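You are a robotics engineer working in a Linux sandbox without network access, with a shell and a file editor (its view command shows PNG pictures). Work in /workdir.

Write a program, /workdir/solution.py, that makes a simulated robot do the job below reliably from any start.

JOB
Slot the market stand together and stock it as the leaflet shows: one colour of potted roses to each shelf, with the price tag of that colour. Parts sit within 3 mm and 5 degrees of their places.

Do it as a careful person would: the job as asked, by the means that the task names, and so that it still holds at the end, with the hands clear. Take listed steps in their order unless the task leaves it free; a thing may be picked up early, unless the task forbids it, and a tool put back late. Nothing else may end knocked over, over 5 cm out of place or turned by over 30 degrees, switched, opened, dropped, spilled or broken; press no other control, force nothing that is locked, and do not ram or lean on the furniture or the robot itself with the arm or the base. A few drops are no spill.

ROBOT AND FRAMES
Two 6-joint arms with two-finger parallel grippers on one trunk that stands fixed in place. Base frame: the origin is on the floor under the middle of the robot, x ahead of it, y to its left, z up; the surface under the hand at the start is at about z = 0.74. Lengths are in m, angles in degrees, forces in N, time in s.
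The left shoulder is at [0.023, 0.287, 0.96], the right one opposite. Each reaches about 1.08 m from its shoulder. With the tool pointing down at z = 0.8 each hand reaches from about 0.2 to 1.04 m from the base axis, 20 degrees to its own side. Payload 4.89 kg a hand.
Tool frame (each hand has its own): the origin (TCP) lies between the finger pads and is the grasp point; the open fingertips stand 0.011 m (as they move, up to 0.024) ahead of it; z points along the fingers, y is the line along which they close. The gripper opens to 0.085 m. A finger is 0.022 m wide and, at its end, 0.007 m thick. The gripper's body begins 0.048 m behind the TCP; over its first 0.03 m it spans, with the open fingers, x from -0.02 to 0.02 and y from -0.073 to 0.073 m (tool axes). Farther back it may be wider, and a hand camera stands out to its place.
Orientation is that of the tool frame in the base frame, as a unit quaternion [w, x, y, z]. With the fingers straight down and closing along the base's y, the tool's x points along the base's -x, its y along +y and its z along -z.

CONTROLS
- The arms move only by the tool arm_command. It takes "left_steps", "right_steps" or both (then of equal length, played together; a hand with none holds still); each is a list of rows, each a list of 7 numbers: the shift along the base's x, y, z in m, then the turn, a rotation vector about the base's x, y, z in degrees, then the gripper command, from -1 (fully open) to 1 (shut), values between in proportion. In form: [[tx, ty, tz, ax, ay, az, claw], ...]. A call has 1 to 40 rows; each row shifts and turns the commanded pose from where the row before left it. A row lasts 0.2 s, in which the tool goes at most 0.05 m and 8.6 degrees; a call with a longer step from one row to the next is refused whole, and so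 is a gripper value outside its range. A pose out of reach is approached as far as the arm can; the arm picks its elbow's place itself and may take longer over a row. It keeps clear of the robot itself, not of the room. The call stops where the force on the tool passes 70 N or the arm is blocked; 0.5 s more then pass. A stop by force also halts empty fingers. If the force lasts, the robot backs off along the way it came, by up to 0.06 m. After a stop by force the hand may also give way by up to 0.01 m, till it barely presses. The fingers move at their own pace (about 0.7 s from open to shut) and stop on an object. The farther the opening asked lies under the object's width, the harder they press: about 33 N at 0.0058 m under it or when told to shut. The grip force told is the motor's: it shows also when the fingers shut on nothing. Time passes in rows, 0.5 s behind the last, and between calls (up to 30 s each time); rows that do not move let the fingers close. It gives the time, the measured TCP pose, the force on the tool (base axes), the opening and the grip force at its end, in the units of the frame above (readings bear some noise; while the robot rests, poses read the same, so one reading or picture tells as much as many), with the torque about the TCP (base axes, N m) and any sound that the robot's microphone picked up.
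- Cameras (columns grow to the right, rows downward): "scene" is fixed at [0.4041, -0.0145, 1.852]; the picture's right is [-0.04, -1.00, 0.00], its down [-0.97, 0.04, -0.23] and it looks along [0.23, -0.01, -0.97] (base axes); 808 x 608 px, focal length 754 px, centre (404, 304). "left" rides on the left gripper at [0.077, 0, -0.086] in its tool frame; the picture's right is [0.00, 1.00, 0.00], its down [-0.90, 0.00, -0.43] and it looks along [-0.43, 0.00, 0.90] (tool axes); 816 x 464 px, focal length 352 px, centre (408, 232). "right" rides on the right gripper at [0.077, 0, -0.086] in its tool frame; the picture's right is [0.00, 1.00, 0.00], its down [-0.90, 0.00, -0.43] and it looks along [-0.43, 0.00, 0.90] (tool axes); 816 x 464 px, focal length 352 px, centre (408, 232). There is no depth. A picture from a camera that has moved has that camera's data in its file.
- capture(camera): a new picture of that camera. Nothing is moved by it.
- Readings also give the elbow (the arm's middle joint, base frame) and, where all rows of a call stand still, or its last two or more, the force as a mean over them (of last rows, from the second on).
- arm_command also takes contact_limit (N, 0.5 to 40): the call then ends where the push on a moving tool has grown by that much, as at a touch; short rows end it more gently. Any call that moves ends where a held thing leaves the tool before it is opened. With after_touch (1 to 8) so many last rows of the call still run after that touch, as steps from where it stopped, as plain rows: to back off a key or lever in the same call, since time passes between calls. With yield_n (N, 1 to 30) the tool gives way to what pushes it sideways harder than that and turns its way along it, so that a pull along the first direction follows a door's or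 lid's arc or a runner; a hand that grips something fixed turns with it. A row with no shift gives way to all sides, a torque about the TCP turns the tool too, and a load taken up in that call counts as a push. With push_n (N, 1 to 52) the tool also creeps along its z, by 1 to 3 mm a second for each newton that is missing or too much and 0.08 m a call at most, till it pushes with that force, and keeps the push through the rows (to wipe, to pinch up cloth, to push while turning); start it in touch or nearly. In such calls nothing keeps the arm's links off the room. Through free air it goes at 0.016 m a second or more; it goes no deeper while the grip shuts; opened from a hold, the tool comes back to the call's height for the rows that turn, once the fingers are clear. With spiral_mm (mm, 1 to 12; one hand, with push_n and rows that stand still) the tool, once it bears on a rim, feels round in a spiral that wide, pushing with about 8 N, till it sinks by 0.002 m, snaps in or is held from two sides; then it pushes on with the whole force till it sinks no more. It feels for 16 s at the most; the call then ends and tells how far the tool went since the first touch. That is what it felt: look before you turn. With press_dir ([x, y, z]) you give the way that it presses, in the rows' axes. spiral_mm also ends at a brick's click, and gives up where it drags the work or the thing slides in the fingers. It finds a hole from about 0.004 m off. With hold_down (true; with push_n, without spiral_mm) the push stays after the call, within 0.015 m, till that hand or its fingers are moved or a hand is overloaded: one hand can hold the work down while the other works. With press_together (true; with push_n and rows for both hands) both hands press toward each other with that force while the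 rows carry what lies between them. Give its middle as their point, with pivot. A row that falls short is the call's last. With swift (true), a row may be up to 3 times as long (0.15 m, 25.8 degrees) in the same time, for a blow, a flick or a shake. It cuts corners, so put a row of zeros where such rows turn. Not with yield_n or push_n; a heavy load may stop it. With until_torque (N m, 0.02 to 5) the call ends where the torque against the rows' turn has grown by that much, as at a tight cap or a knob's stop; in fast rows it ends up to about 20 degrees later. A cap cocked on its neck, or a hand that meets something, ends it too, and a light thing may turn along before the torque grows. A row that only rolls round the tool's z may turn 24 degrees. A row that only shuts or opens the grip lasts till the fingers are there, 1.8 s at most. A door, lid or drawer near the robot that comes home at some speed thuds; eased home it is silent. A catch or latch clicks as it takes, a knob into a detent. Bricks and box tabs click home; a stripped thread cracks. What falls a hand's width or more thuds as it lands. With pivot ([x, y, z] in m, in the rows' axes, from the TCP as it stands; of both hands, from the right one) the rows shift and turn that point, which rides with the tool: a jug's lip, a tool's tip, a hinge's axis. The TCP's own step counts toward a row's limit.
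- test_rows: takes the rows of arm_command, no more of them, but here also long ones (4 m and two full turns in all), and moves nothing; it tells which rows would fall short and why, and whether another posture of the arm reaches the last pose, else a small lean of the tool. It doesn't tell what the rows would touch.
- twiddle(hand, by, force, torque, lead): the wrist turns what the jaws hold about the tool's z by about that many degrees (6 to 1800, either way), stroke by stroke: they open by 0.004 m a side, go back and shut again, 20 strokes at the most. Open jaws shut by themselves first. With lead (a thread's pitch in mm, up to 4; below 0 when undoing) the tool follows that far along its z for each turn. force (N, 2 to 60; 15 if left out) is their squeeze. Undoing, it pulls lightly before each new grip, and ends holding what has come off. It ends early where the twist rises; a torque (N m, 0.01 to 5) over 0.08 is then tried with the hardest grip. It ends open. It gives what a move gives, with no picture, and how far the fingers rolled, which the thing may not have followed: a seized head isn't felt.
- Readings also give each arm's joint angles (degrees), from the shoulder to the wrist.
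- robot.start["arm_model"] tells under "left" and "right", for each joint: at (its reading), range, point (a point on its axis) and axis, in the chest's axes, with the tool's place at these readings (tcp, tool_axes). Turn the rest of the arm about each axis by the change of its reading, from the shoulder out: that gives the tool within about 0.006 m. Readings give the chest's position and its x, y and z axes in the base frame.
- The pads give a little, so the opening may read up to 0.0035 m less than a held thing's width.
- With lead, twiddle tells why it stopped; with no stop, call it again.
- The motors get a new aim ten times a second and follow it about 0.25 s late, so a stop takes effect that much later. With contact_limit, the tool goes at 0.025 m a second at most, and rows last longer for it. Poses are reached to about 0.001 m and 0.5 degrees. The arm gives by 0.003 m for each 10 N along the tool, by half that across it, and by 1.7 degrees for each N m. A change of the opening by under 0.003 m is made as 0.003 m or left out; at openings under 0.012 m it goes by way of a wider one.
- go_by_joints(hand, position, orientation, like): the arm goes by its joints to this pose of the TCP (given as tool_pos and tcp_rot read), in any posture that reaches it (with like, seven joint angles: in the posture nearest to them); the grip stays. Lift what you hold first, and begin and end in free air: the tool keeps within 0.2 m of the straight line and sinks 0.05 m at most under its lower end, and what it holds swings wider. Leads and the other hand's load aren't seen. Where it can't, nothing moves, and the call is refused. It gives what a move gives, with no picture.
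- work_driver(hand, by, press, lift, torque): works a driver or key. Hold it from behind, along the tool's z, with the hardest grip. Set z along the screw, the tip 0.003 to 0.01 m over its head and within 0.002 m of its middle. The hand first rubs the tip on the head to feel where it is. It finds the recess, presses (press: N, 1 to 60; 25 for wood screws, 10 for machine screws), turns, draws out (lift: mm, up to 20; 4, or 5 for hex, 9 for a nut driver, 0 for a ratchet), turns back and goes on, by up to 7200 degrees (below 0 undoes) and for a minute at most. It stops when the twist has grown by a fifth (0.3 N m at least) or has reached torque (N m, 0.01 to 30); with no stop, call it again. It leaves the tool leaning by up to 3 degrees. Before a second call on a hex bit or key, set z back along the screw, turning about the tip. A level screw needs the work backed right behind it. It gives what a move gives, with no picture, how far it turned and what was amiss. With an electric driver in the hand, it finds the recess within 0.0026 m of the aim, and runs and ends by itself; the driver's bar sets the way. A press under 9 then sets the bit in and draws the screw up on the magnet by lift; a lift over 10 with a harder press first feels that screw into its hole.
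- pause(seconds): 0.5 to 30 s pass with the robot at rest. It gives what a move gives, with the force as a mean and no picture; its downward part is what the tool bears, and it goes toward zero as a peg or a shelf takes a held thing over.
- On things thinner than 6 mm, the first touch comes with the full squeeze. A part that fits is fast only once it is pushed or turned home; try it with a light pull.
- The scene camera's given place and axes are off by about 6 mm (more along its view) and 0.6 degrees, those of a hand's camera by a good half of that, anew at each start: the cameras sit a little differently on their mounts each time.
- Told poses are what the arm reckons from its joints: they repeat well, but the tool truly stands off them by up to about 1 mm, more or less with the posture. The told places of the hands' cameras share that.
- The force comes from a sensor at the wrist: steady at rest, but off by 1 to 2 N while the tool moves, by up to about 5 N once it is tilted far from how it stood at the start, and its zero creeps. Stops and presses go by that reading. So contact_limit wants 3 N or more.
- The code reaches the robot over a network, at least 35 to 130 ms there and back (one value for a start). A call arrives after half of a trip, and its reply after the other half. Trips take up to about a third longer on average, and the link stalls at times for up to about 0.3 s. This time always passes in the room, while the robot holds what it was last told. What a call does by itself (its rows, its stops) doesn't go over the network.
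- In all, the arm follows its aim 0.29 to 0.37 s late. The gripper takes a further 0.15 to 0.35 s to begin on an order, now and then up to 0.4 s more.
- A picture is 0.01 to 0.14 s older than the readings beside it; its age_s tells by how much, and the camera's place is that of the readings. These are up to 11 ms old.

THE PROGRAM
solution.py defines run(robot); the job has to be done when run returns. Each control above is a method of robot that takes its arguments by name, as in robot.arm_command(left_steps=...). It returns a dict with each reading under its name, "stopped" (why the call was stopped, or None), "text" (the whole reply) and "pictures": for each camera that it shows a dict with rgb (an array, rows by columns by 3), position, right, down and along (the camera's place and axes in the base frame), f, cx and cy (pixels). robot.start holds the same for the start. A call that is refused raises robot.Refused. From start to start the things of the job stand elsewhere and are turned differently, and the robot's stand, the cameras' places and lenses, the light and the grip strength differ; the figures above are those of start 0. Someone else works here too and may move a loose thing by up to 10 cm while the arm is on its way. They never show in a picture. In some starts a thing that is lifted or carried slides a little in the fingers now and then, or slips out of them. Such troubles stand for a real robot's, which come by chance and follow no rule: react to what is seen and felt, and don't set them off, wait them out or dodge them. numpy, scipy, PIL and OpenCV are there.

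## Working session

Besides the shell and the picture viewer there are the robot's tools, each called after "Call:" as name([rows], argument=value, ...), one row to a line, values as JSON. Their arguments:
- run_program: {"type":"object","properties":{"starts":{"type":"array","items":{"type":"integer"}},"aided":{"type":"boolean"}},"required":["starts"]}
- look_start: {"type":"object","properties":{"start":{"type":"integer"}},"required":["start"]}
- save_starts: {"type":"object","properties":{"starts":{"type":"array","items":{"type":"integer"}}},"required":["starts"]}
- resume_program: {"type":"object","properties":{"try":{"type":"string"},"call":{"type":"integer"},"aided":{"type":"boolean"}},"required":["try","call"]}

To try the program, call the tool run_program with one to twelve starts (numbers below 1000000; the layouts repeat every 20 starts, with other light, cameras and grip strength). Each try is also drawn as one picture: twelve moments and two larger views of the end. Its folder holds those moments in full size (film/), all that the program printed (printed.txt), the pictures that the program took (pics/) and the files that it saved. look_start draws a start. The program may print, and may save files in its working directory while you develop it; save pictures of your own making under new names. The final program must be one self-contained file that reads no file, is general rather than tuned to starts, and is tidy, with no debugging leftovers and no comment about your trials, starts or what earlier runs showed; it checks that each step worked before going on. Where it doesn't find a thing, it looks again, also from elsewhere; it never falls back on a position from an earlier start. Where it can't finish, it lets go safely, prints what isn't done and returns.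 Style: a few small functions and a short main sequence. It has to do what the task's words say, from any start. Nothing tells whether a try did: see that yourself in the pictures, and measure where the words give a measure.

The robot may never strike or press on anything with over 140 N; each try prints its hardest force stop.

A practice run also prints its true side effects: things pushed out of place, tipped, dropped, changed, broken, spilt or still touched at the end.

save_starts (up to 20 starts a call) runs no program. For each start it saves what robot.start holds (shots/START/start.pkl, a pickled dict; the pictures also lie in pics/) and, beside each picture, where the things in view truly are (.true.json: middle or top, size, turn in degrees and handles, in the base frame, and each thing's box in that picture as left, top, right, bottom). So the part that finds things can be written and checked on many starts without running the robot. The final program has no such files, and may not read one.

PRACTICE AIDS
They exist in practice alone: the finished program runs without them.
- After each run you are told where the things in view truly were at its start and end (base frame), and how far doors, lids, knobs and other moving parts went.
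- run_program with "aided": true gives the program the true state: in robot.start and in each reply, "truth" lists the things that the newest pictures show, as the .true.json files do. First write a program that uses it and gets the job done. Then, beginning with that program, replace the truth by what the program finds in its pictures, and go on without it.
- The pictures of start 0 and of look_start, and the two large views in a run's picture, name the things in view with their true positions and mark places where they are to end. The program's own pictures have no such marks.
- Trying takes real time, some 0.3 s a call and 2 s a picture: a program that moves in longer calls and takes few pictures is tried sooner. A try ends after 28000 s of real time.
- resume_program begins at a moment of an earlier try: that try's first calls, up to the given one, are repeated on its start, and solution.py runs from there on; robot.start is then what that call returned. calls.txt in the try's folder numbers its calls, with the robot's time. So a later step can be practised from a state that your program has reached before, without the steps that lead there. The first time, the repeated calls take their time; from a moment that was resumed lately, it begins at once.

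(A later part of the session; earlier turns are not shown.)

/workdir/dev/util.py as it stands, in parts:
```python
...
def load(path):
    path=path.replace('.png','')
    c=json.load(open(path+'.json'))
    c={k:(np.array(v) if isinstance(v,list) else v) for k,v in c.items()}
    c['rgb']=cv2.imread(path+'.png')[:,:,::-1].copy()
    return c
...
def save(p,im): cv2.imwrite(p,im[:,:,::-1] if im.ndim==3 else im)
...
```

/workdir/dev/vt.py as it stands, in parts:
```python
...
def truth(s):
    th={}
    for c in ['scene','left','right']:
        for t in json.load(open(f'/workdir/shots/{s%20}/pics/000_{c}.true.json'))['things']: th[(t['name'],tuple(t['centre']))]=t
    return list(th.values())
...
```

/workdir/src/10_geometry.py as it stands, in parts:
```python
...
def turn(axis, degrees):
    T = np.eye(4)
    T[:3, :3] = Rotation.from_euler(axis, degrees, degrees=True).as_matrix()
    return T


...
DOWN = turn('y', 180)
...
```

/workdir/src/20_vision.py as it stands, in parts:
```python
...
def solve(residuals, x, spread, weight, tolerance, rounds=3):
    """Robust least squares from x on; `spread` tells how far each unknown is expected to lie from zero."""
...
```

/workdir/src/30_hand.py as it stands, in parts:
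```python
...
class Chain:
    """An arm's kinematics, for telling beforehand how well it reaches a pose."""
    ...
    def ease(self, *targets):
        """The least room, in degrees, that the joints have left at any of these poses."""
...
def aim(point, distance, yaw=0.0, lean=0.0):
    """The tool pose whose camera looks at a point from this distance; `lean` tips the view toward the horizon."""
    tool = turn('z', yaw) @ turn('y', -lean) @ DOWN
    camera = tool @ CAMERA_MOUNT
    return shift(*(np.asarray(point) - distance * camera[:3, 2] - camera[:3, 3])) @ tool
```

View /workdir/dev/v.png

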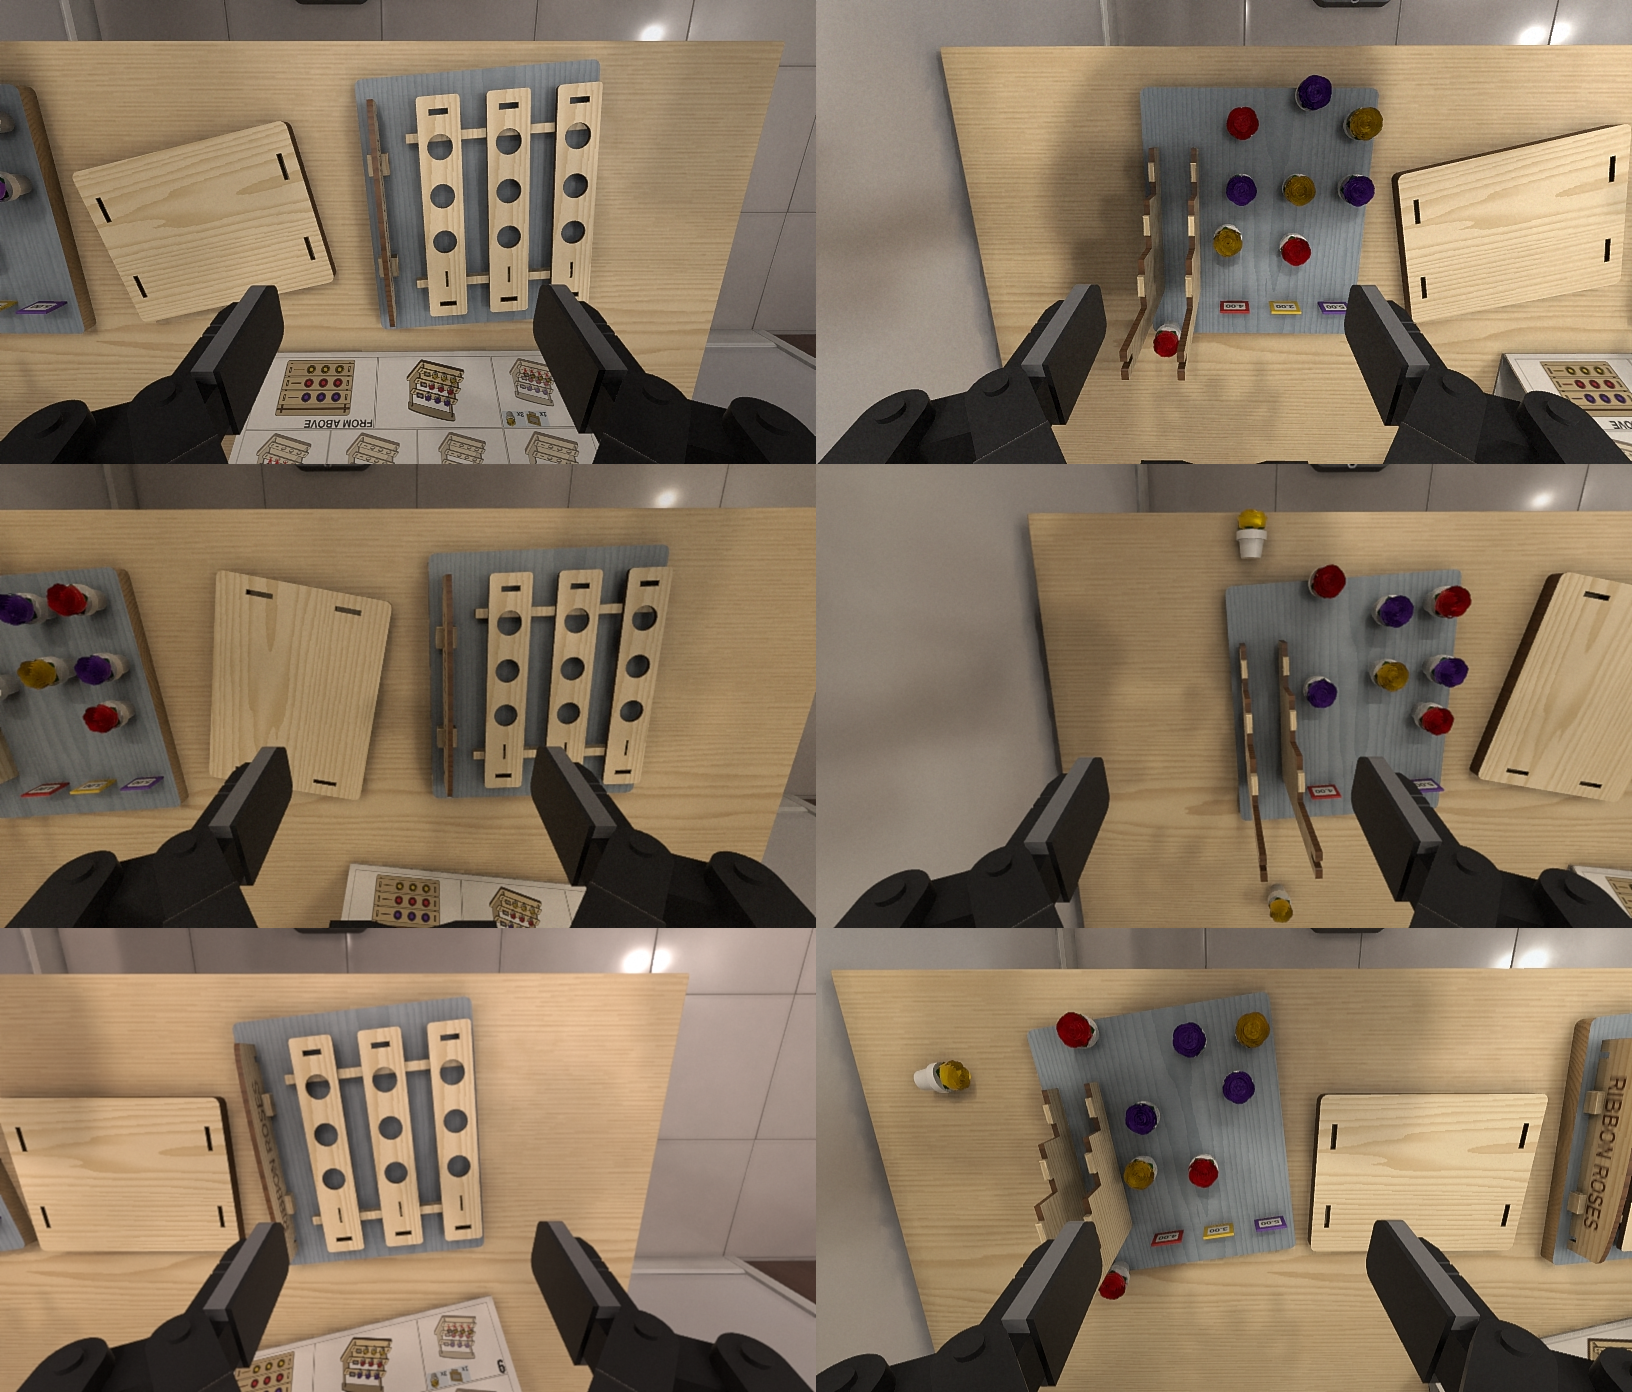

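```bash
cd /workdir && cat > dev/t8.py <<'E'
from vt import *
tiles=[]
for s in range(20):
    c=util.load(f'/workdir/shots/{s}/pics/000_scene.png'); im=c['rgb']
    f=im.astype(float); purple=((f[...,2]-f[...,1]>22)&(f[...,0]-f[...,1]>5)).astype(np.float32)
    top=im[:300,:480]
    tiles.append(cv2.resize(top,None,fx=1,fy=1))
    odd=[(np.round(t['centre'],3).tolist(),t['yaw'],t['tilt']) for t in truth(s) if t['name']=='potted rose' and t['centre'][2]<0.78]
    print(s,odd)
util.save('/workdir/dev/v.png',np.vstack([np.hstack(tiles[i:i+4]) for i in range(0,20,4)]))
E
cd dev && python3 t8.py; grep -n -i block ../runs/004_start2/*.txt | head; cat ../runs/004_start2/calls.txt | tail -25
```

```text
0 []
1 []
2 [([0.51, -0.333, 0.756], 89.0, 90), ([0.993, -0.285, 0.764], -19.0, 0)]
3 []
4 [([0.459, -0.331, 0.756], -87.0, 90)]
5 []
6 []
7 []
8 []
9 []
10 []
11 [([0.566, -0.336, 0.756], 95.0, 90)]
12 []
13 [([0.597, -0.67, 0.756], -172.0, 90)]
14 []
15 [([0.894, -0.556, 0.756], -7.0, 90)]
16 []
17 [([0.795, -0.548, 0.756], -171.0, 90)]
18 [([0.924, -0.553, 0.756], 86.0, 90)]
19 []
../runs/004_start2/printed.txt:1:stopped stopped in row 5 (right hand): the arm was blocked; the commanded pose is now the measured one
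6 5.0 s capture
7 6.4 s arm_command
8 8.1 s arm_command
9 8.2 s capture
10 10.1 s arm_command
11 10.2 s capture
12 12.4 s arm_command
13 12.5 s capture
14 16.9 s arm_command
15 17.0 s capture
16 19.1 s arm_command
17 19.1 s capture
18 21.4 s arm_command
19 23.2 s arm_command
20 26.7 s arm_command
21 26.8 s capture
22 28.6 s arm_command
23 28.7 s capture
24 31.1 s arm_command
25 31.2 s capture
26 35.6 s arm_command
27 35.7 s capture
28 37.8 s arm_command
29 37.8 s capture
30 40.8 s arm_command
```

View /workdir/dev/v.png

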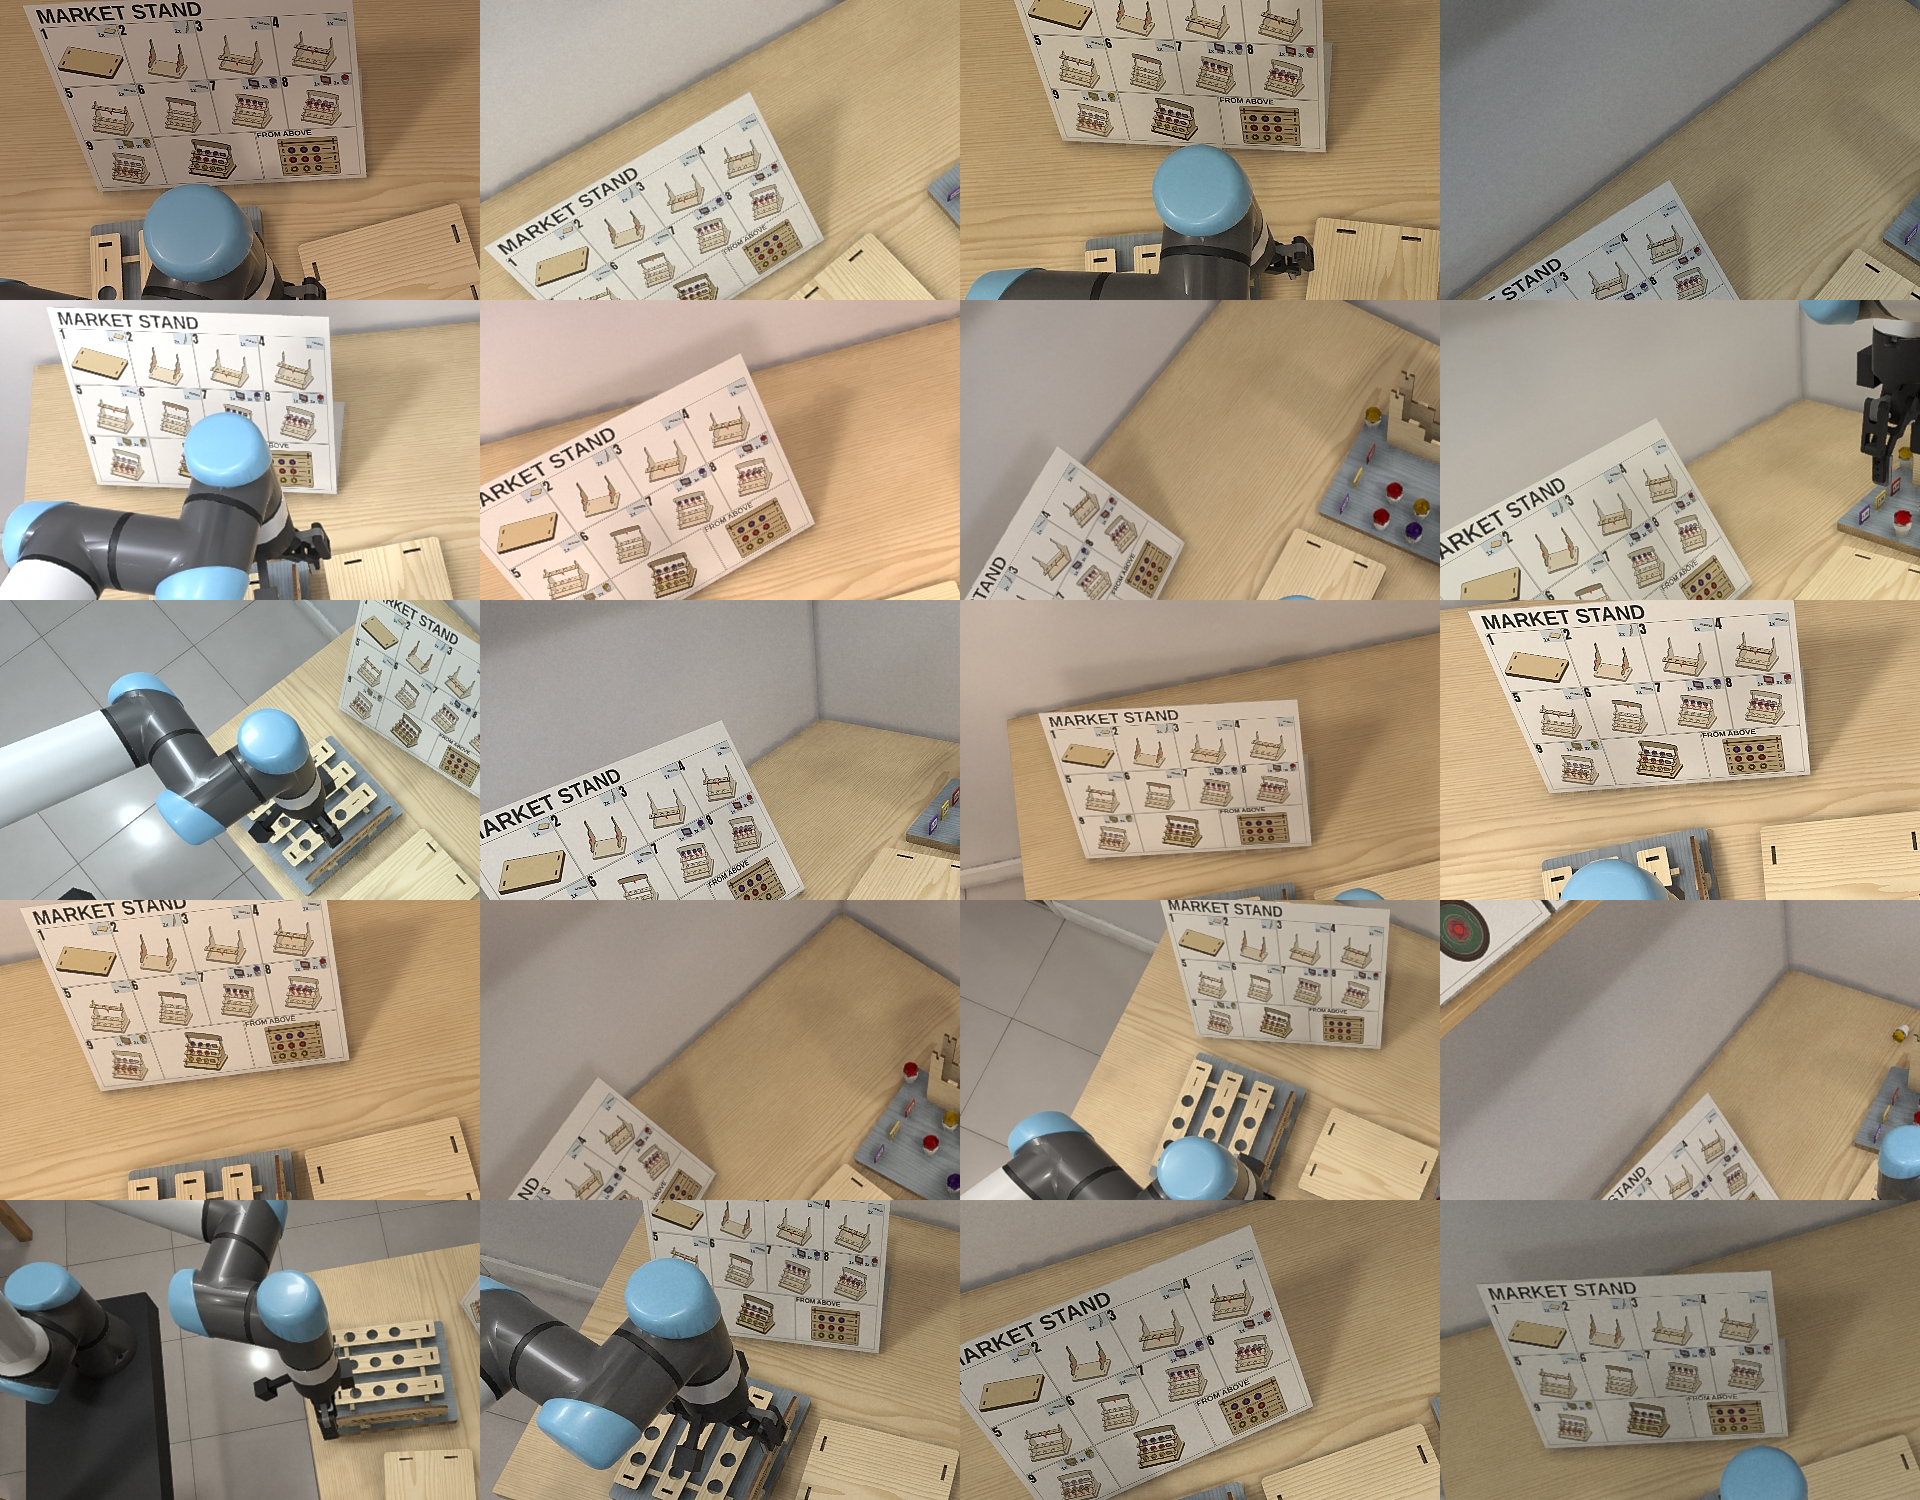

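```bash
cd /workdir; ls runs/004_start2; cat runs/004_start2/printed.txt | head -30; cat runs/004_start2/log.txt 2>/dev/null | head -40; python3 -c "
import pickle,pprint
s=pickle.load(open('shots/0/start.pkl','rb'))
pprint.pprint(s['arm_model']['right'],width=170)
for i in range(20):
    s=pickle.load(open(f'shots/{i}/start.pkl','rb')); print(i,s['left_tool_pos'],s['right_tool_pos'],s['chest position'],s['right_joint angles'])
"; cat dev/explib.py | head -60
```

```text
calls.txt
film
film.png
pics
printed.txt
solution.py
stopped stopped in row 5 (right hand): the arm was blocked; the commanded pose is now the measured one
142.65840816497803
{'at': [-6.92, -1.07, 0.0, 113.79, 112.76, 89.96, -6.94],
 'axis': [[0.0, 0.0, 1.0], [0.1204, 0.9927, 0.0], [0.0, 0.0, 0.0], [0.1204, 0.9927, 0.0], [-0.1204, -0.9927, 0.0], [-0.9927, 0.1204, -0.0007], [0.0008, 0.0005, -1.0]],
 'point': [[0.06, -0.42, 0.0],
           [0.0766, -0.283, 0.0],
           [0.0766, -0.283, 0.0],
           [0.053, -0.4121, 0.4249],
           [0.4119, -0.4556, 0.2735],
           [0.4272, -0.3296, 0.2735],
           [0.5266, -0.3416, 0.1736]],
 'range': [[-170.0, 170.0], [-95.0, 112.0], [0.0, 0.0], [2.0, 164.0], [-66.0, 273.0], [-170.0, 170.0], [-175.0, 175.0]],
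 'slides': [False, False, False, False, False, False, False],
 'tcp': [0.5267, -0.3415, 0.0316],
 'tool_axes': [[-1.0, -0.0004, -0.0008], [-0.0004, 1.0, 0.0005], [0.0008, 0.0005, -1.0]]}
0 [0.5927, 0.1323, 1.0338] [0.5267, -0.3413, 0.9916] [0.0002, 0.0001, 0.9599] [-6.9, -1.1, 0.0, 113.8, 112.8, 90.0, -6.9]
1 [0.5384, 0.1568, 1.0351] [0.6629, -0.4037, 0.9998] [-0.0001, 0.0, 0.9599] [-11.3, 16.0, 0.0, 92.8, 108.9, 90.0, -11.3]
2 [0.6937, 0.2207, 1.0023] [0.6576, -0.2499, 1.0436] [-0.0, 0.0, 0.9599] [3.4, 16.8, 0.0, 85.1, 102.0, 90.0, 3.4]
3 [0.5415, 0.145, 1.0475] [0.5664, -0.3856, 1.0516] [0.0, -0.0, 0.96] [-11.4, 1.1, 0.0, 102.4, 103.6, 90.1, -11.4]
4 [0.6506, 0.1133, 0.9877] [0.4544, -0.4174, 1.0892] [0.0, -0.0001, 0.9598] [-19.5, -16.3, 0.0, 111.7, 95.3, 90.0, -19.6]
5 [0.5475, 0.1183, 1.0515] [0.5463, -0.2869, 0.9907] [-0.0, 0.0, 0.9601] [-0.1, 3.3, 0.0, 109.4, 112.7, 90.0, -0.1]
6 [0.5407, 0.1496, 1.0326] [0.5321, -0.3886, 0.9992] [0.0001, -0.0003, 0.9599] [-12.7, -1.5, 0.0, 113.0, 111.5, 90.0, -12.7]
7 [0.5572, 0.0646, 1.0609] [0.5186, -0.3434, 1.0554] [-0.0001, 0.0002, 0.9598] [-7.2, -5.0, 0.0, 107.6, 102.6, 90.0, -7.4]
8 [0.63, 0.2342, 1.0302] [0.6482, -0.3791, 1.0446] [-0.0, 0.0002, 0.9601] [-9.1, 12.5, 0.0, 90.5, 103.0, 90.1, -9.2]
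9 [0.5448, 0.1333, 1.0435] [0.5414, -0.4269, 1.0698] [0.0001, -0.0001, 0.9599] [-17.0, -3.1, 0.0, 103.8, 100.7, 90.0, -17.0]
10 [0.532, 0.1763, 1.0639] [0.5822, -0.2483, 0.9804] [-0.0, -0.0, 0.96] [4.1, 10.0, 0.0, 103.5, 113.4, 90.0, 4.1]
11 [0.6419, 0.0785, 1.0074] [0.6244, -0.4323, 1.0581] [-0.0001, 0.0001, 0.9601] [-15.0, 8.8, 0.0, 92.9, 101.6, 90.0, -15.0]
12 [0.5423, 0.1421, 1.0247] [0.5458, -0.3243, 1.0466] [-0.0001, 0.0001, 0.9601] [-4.6, -0.4, 0.0, 104.7, 104.2, 90.0, -4.6]
13 [0.5562, 0.0698, 1.0424] [0.6273, -0.4836, 1.0191] [0.0001, 0.0001, 0.96] [-20.0, 10.9, 0.0, 96.3, 107.2, 90.0, -19.9]
14 [0.5526, 0.0929, 1.0375] [0.6054, -0.4196, 1.0719] [-0.0, 0.0001, 0.9602] [-14.2, 5.8, 0.0, 94.3, 100.1, 90.0, -14.2]
15 [0.6056, 0.179, 0.983] [0.5161, -0.3701, 1.0259] [-0.0001, 0.0, 0.96] [-10.7, -4.8, 0.0, 112.0, 107.2, 90.0, -10.6]
16 [0.558, 0.0527, 1.029] [0.5046, -0.3474, 1.015] [-0.0001, 0.0001, 0.9599] [-8.0, -5.6, 0.0, 114.3, 108.8, 90.0, -8.0]
17 [0.5419, 0.143, 1.0791] [0.5959, -0.3596, 1.0685] [0.0, -0.0001, 0.96] [-8.0, 5.0, 0.0, 95.7, 100.7, 90.0, -7.9]
18 [0.5588, 0.0389, 1.0815] [0.5052, -0.4507, 1.081] [-0.0, -0.0001, 0.96] [-21.4, -8.5, 0.0, 106.9, 98.6, 90.0, -21.4]
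19 [0.5387, 0.153, 0.9913] [0.6114, -0.321, 0.985] [0.0, -0.0, 0.96] [-3.7, 11.1, 0.0, 101.4, 112.5, 90.0, -3.7]
import numpy as np, time
from scipy.spatial.transform import Rotation as Rot
DOWN=np.array([[-1.,0,0],[0,1,0],[0,0,-1]])
def Rz(d): return Rot.from_euler('z',d,degrees=True).as_matrix()
def Ry(d): return Rot.from_euler('y',d,degrees=True).as_matrix()
def Rx(d): return Rot.from_euler('x',d,degrees=True).as_matrix()
class Arm:
    def __init__(s,robot,side):
        s.r=robot; s.side=side; s.claw=-1; s.read(robot.start)
    def read(s,rep):
        s.rep=rep
        s.p=np.array(rep[s.side+'_tool_pos']); q=rep[s.side+'_tcp_rot']
        s.R=Rot.from_quat([q[1],q[2],q[3],q[0]]).as_matrix()
        s.f=np.array(rep[s.side+'_ft_force']); s.gap=rep[s.side+'_finger_gap']
    def go(s,p,R=None,step=0.04,claw=None,**kw):
        if claw is not None: s.claw=claw
        R=s.R if R is None else R
        d=np.array(p)-s.p; w=Rot.from_matrix(R@s.R.T).as_rotvec(degrees=True)
        n=int(max(1,np.ceil(np.linalg.norm(d)/step),np.ceil(np.linalg.norm(w)/8)))
        rows=[list(map(float,[*(d/n),*(w/n),s.claw]))]*n
        rep=s.r.arm_command(**{s.side+'_steps':rows},**kw); s.read(rep)
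        if rep['stopped']: print('stopped',rep['stopped'])
        return rep
    def look(s,target,dist,R):
        along=R@np.array([-0.431,0,0.902]); cam=np.array(target)-dist*along
        s.go(cam-R@np.array([0.077,0,-0.086]),R)
        return s.r.capture(camera=s.side)
```

```bash
cd /workdir && cat runs/004_start2/solution.py | tail -40; python3 -c "
import json,glob
for p in sorted(glob.glob('runs/004_start2/pics/*_right.json')):
    c=json.load(open(p)); print(p,c['position'],c['along'],c['right'])
"
```

```text
def Rz(d): return Rot.from_euler('z',d,degrees=True).as_matrix()
def Ry(d): return Rot.from_euler('y',d,degrees=True).as_matrix()
def Rx(d): return Rot.from_euler('x',d,degrees=True).as_matrix()
class Arm:
    def __init__(s,robot,side):
        s.r=robot; s.side=side; s.claw=-1; s.read(robot.start)
    def read(s,rep):
        s.rep=rep
        s.p=np.array(rep[s.side+'_tool_pos']); q=rep[s.side+'_tcp_rot']
        s.R=Rot.from_quat([q[1],q[2],q[3],q[0]]).as_matrix()
        s.f=np.array(rep[s.side+'_ft_force']); s.gap=rep[s.side+'_finger_gap']
    def go(s,p,R=None,step=0.04,claw=None,**kw):
        if claw is not None: s.claw=claw
        R=s.R if R is None else R
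        d=np.array(p)-s.p; w=Rot.from_matrix(R@s.R.T).as_rotvec(degrees=True)
        n=int(max(1,np.ceil(np.linalg.norm(d)/step),np.ceil(np.linalg.norm(w)/8)))
        rows=[list(map(float,[*(d/n),*(w/n),s.claw]))]*n
        rep=s.r.arm_command(**{s.side+'_steps':rows},**kw); s.read(rep)
        if rep['stopped']: print('stopped',rep['stopped'])
        return rep
    def look(s,target,dist,R):
        along=R@np.array([-0.431,0,0.902]); cam=np.array(target)-dist*along
        s.go(cam-R@np.array([0.077,0,-0.086]),R)
        return s.r.capture(camera=s.side)
def run(robot):
    L=Arm(robot,'left'); R=Arm(robot,'right')
    t=time.time()
    T=robot.start['truth']
    foot=np.array([x['centre'] for x in T if x['name']=='stand foot'][0]); foot[2]=0.758
    R.go([R.p[0],R.p[1],1.08])
    L.go([L.p[0],L.p[1],1.08])
    R.look([0.69,-0.36,0.76],0.42,Ry(10)@DOWN)
    L.look([0.69,0.22,0.76],0.42,Ry(10)@DOWN)
    for A,B,sg in ((L,R,1),(R,L,-1)):
        B.go([0.5,-sg*0.5,1.08],DOWN)
        for yaw,tilt,d in ((0,0,0.30),(-sg*40,15,0.25),(-sg*100,0,0.27),(sg*50,0,0.27),(0,-15,0.27)):
            Rm=Rz(yaw)@Ry(tilt)@DOWN
            A.look(foot-0.04*Rm[:,0]*[1,1,0],d,Rm)
        A.go([0.55,sg*0.3,1.08],DOWN)
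    print(time.time()-t)
runs/004_start2/pics/000_right.json [0.5808, -0.2497, 1.1303] [0.4305, 0.0009, -0.9026] [0.0013, 1.0, 0.0016]
runs/004_start2/pics/004_right.json [0.5772, -0.3603, 1.1661] [0.2679, 0.0002, -0.9635] [0.001, 1.0, 0.0005]
runs/004_start2/pics/025_right.json [0.6031, 0.0815, 1.0297] [0.4245, 0.0014, -0.9055] [0.0007, 1.0, 0.0018]
runs/004_start2/pics/027_right.json [0.6745, 0.0745, 1.0076] [0.1851, 0.1177, -0.9756] [-0.5742, 0.8187, -0.0101]
runs/004_start2/pics/029_right.json [0.7069, 0.0072, 1.0026] [-0.0776, 0.4243, -0.9022] [-0.9842, -0.177, 0.0014]
runs/004_start2/pics/032_right.json [0.6436, 0.1408, 1.0024] [0.2757, -0.3321, -0.9021] [0.772, 0.6356, 0.0018]
runs/004_start2/pics/034_right.json [0.5565, 0.0806, 0.9642] [0.6474, 0.0065, -0.7621] [-0.0086, 1.0, 0.0012]
```

View /workdir/runs/004_start2/film.png

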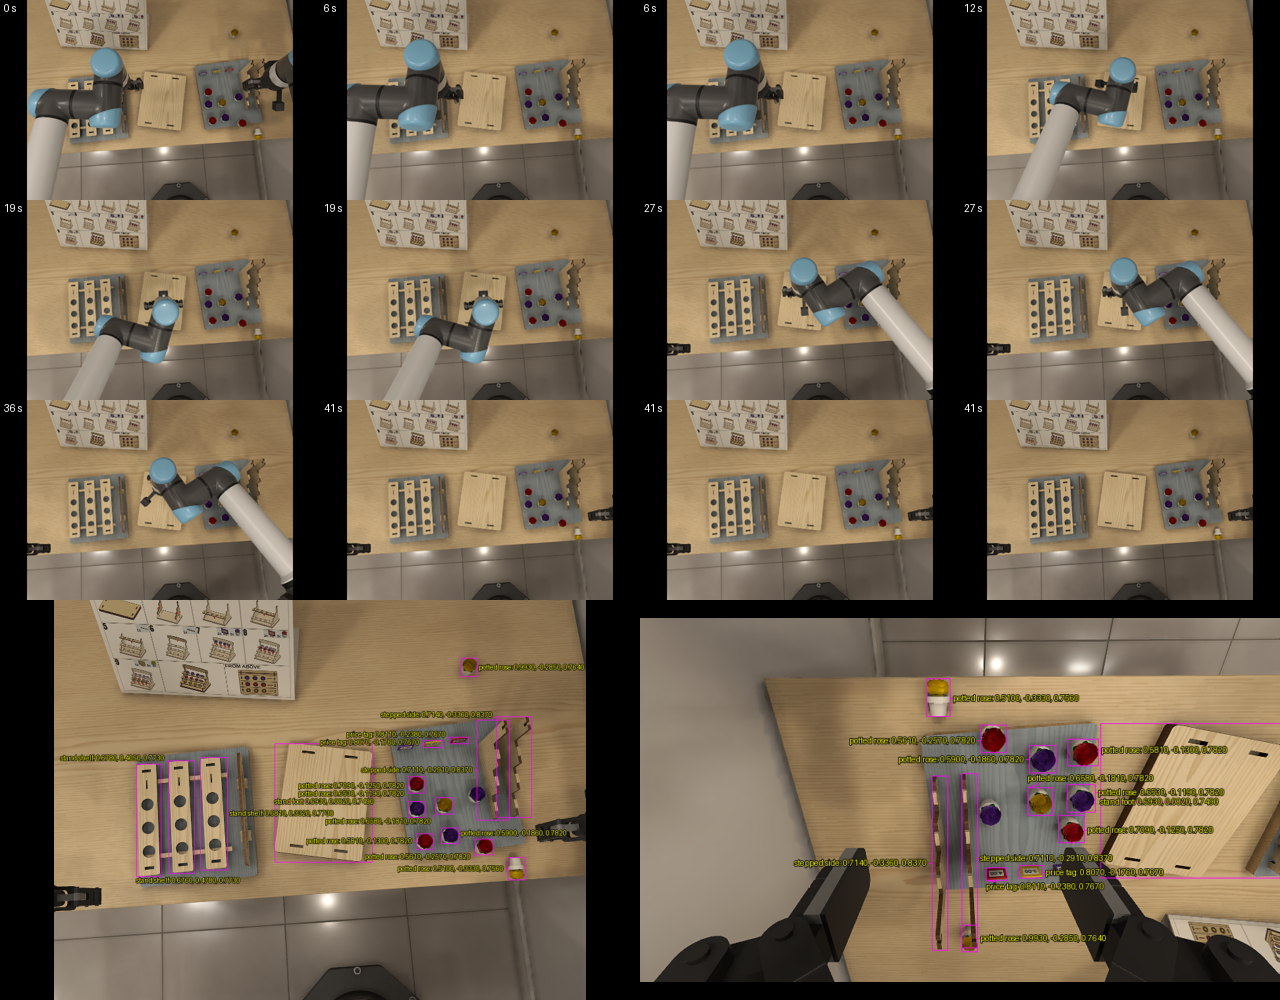

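```bash
cd /workdir/dev && cat > t8.py <<'E'
from vt import *
s=pickle.load(open('/workdir/shots/2/start.pkl','rb'))
C=Chain(s['arm_model']['right'],s)
foot=np.array([0.693,0.082,0.758])
for yaw,tilt,d in ((0,0,0.30),(40,15,0.25),(35,13,0.25),(100,0,0.27)):
    Rm=(turn('z',yaw)@turn('y',tilt)@DOWN)[:3,:3]
    T=aim(foot-0.04*Rm[:,0]*[1,1,0],d,yaw,-tilt)
    print(T[:3,3],C.solve(T),C.ease(T))
t=time.time(); 
for i in range(100): C.solve(T)
print((time.time()-t)/100)
print(C.points, C.axes)
E
python3 t8.py
```

```text
[0.68 0.08 0.94] [ 29.3   45.29  55.63 100.91  89.99  29.31] 53.625108752538885
[0.73 0.11 0.9 ] None -1.0
[0.73 0.11 0.9 ] None -1.0
[0.69 0.08 0.92] [ 28.91  47.81  55.11 102.93  89.99 -71.09] 53.11382439207681
0.0008129644393920899
[[ 0.06 -0.42  0.96]
 [ 0.05 -0.28  0.96]
 [ 0.18 -0.41  1.37]
 [ 0.57 -0.38  1.29]
 [ 0.56 -0.26  1.29]
 [ 0.66 -0.25  1.19]] [[ 0.    0.    1.  ]
 [-0.06  1.    0.  ]
 [-0.06  1.    0.  ]
 [ 0.06 -1.    0.  ]
 [-1.   -0.06 -0.  ]
 [ 0.    0.   -1.  ]]
```

```bash
cd /workdir && python3 -c "
import cv2,glob,numpy as np
ps=sorted(glob.glob('runs/003_start0/pics/*_right.png'))[1:]+sorted(glob.glob('runs/008_start0/pics/*_right.png'))[1:3]
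print(ps)
ims=[cv2.imread(p) for p in ps]
cv2.imwrite('dev/v.png',np.vstack([np.hstack(ims[i:i+2]) for i in range(0,6,2)]))
"
```

```text
['runs/003_start0/pics/034_right.png', 'runs/003_start0/pics/037_right.png', 'runs/003_start0/pics/041_right.png', 'runs/003_start0/pics/045_right.png', 'runs/008_start0/pics/006_right.png', 'runs/008_start0/pics/009_right.png']
```

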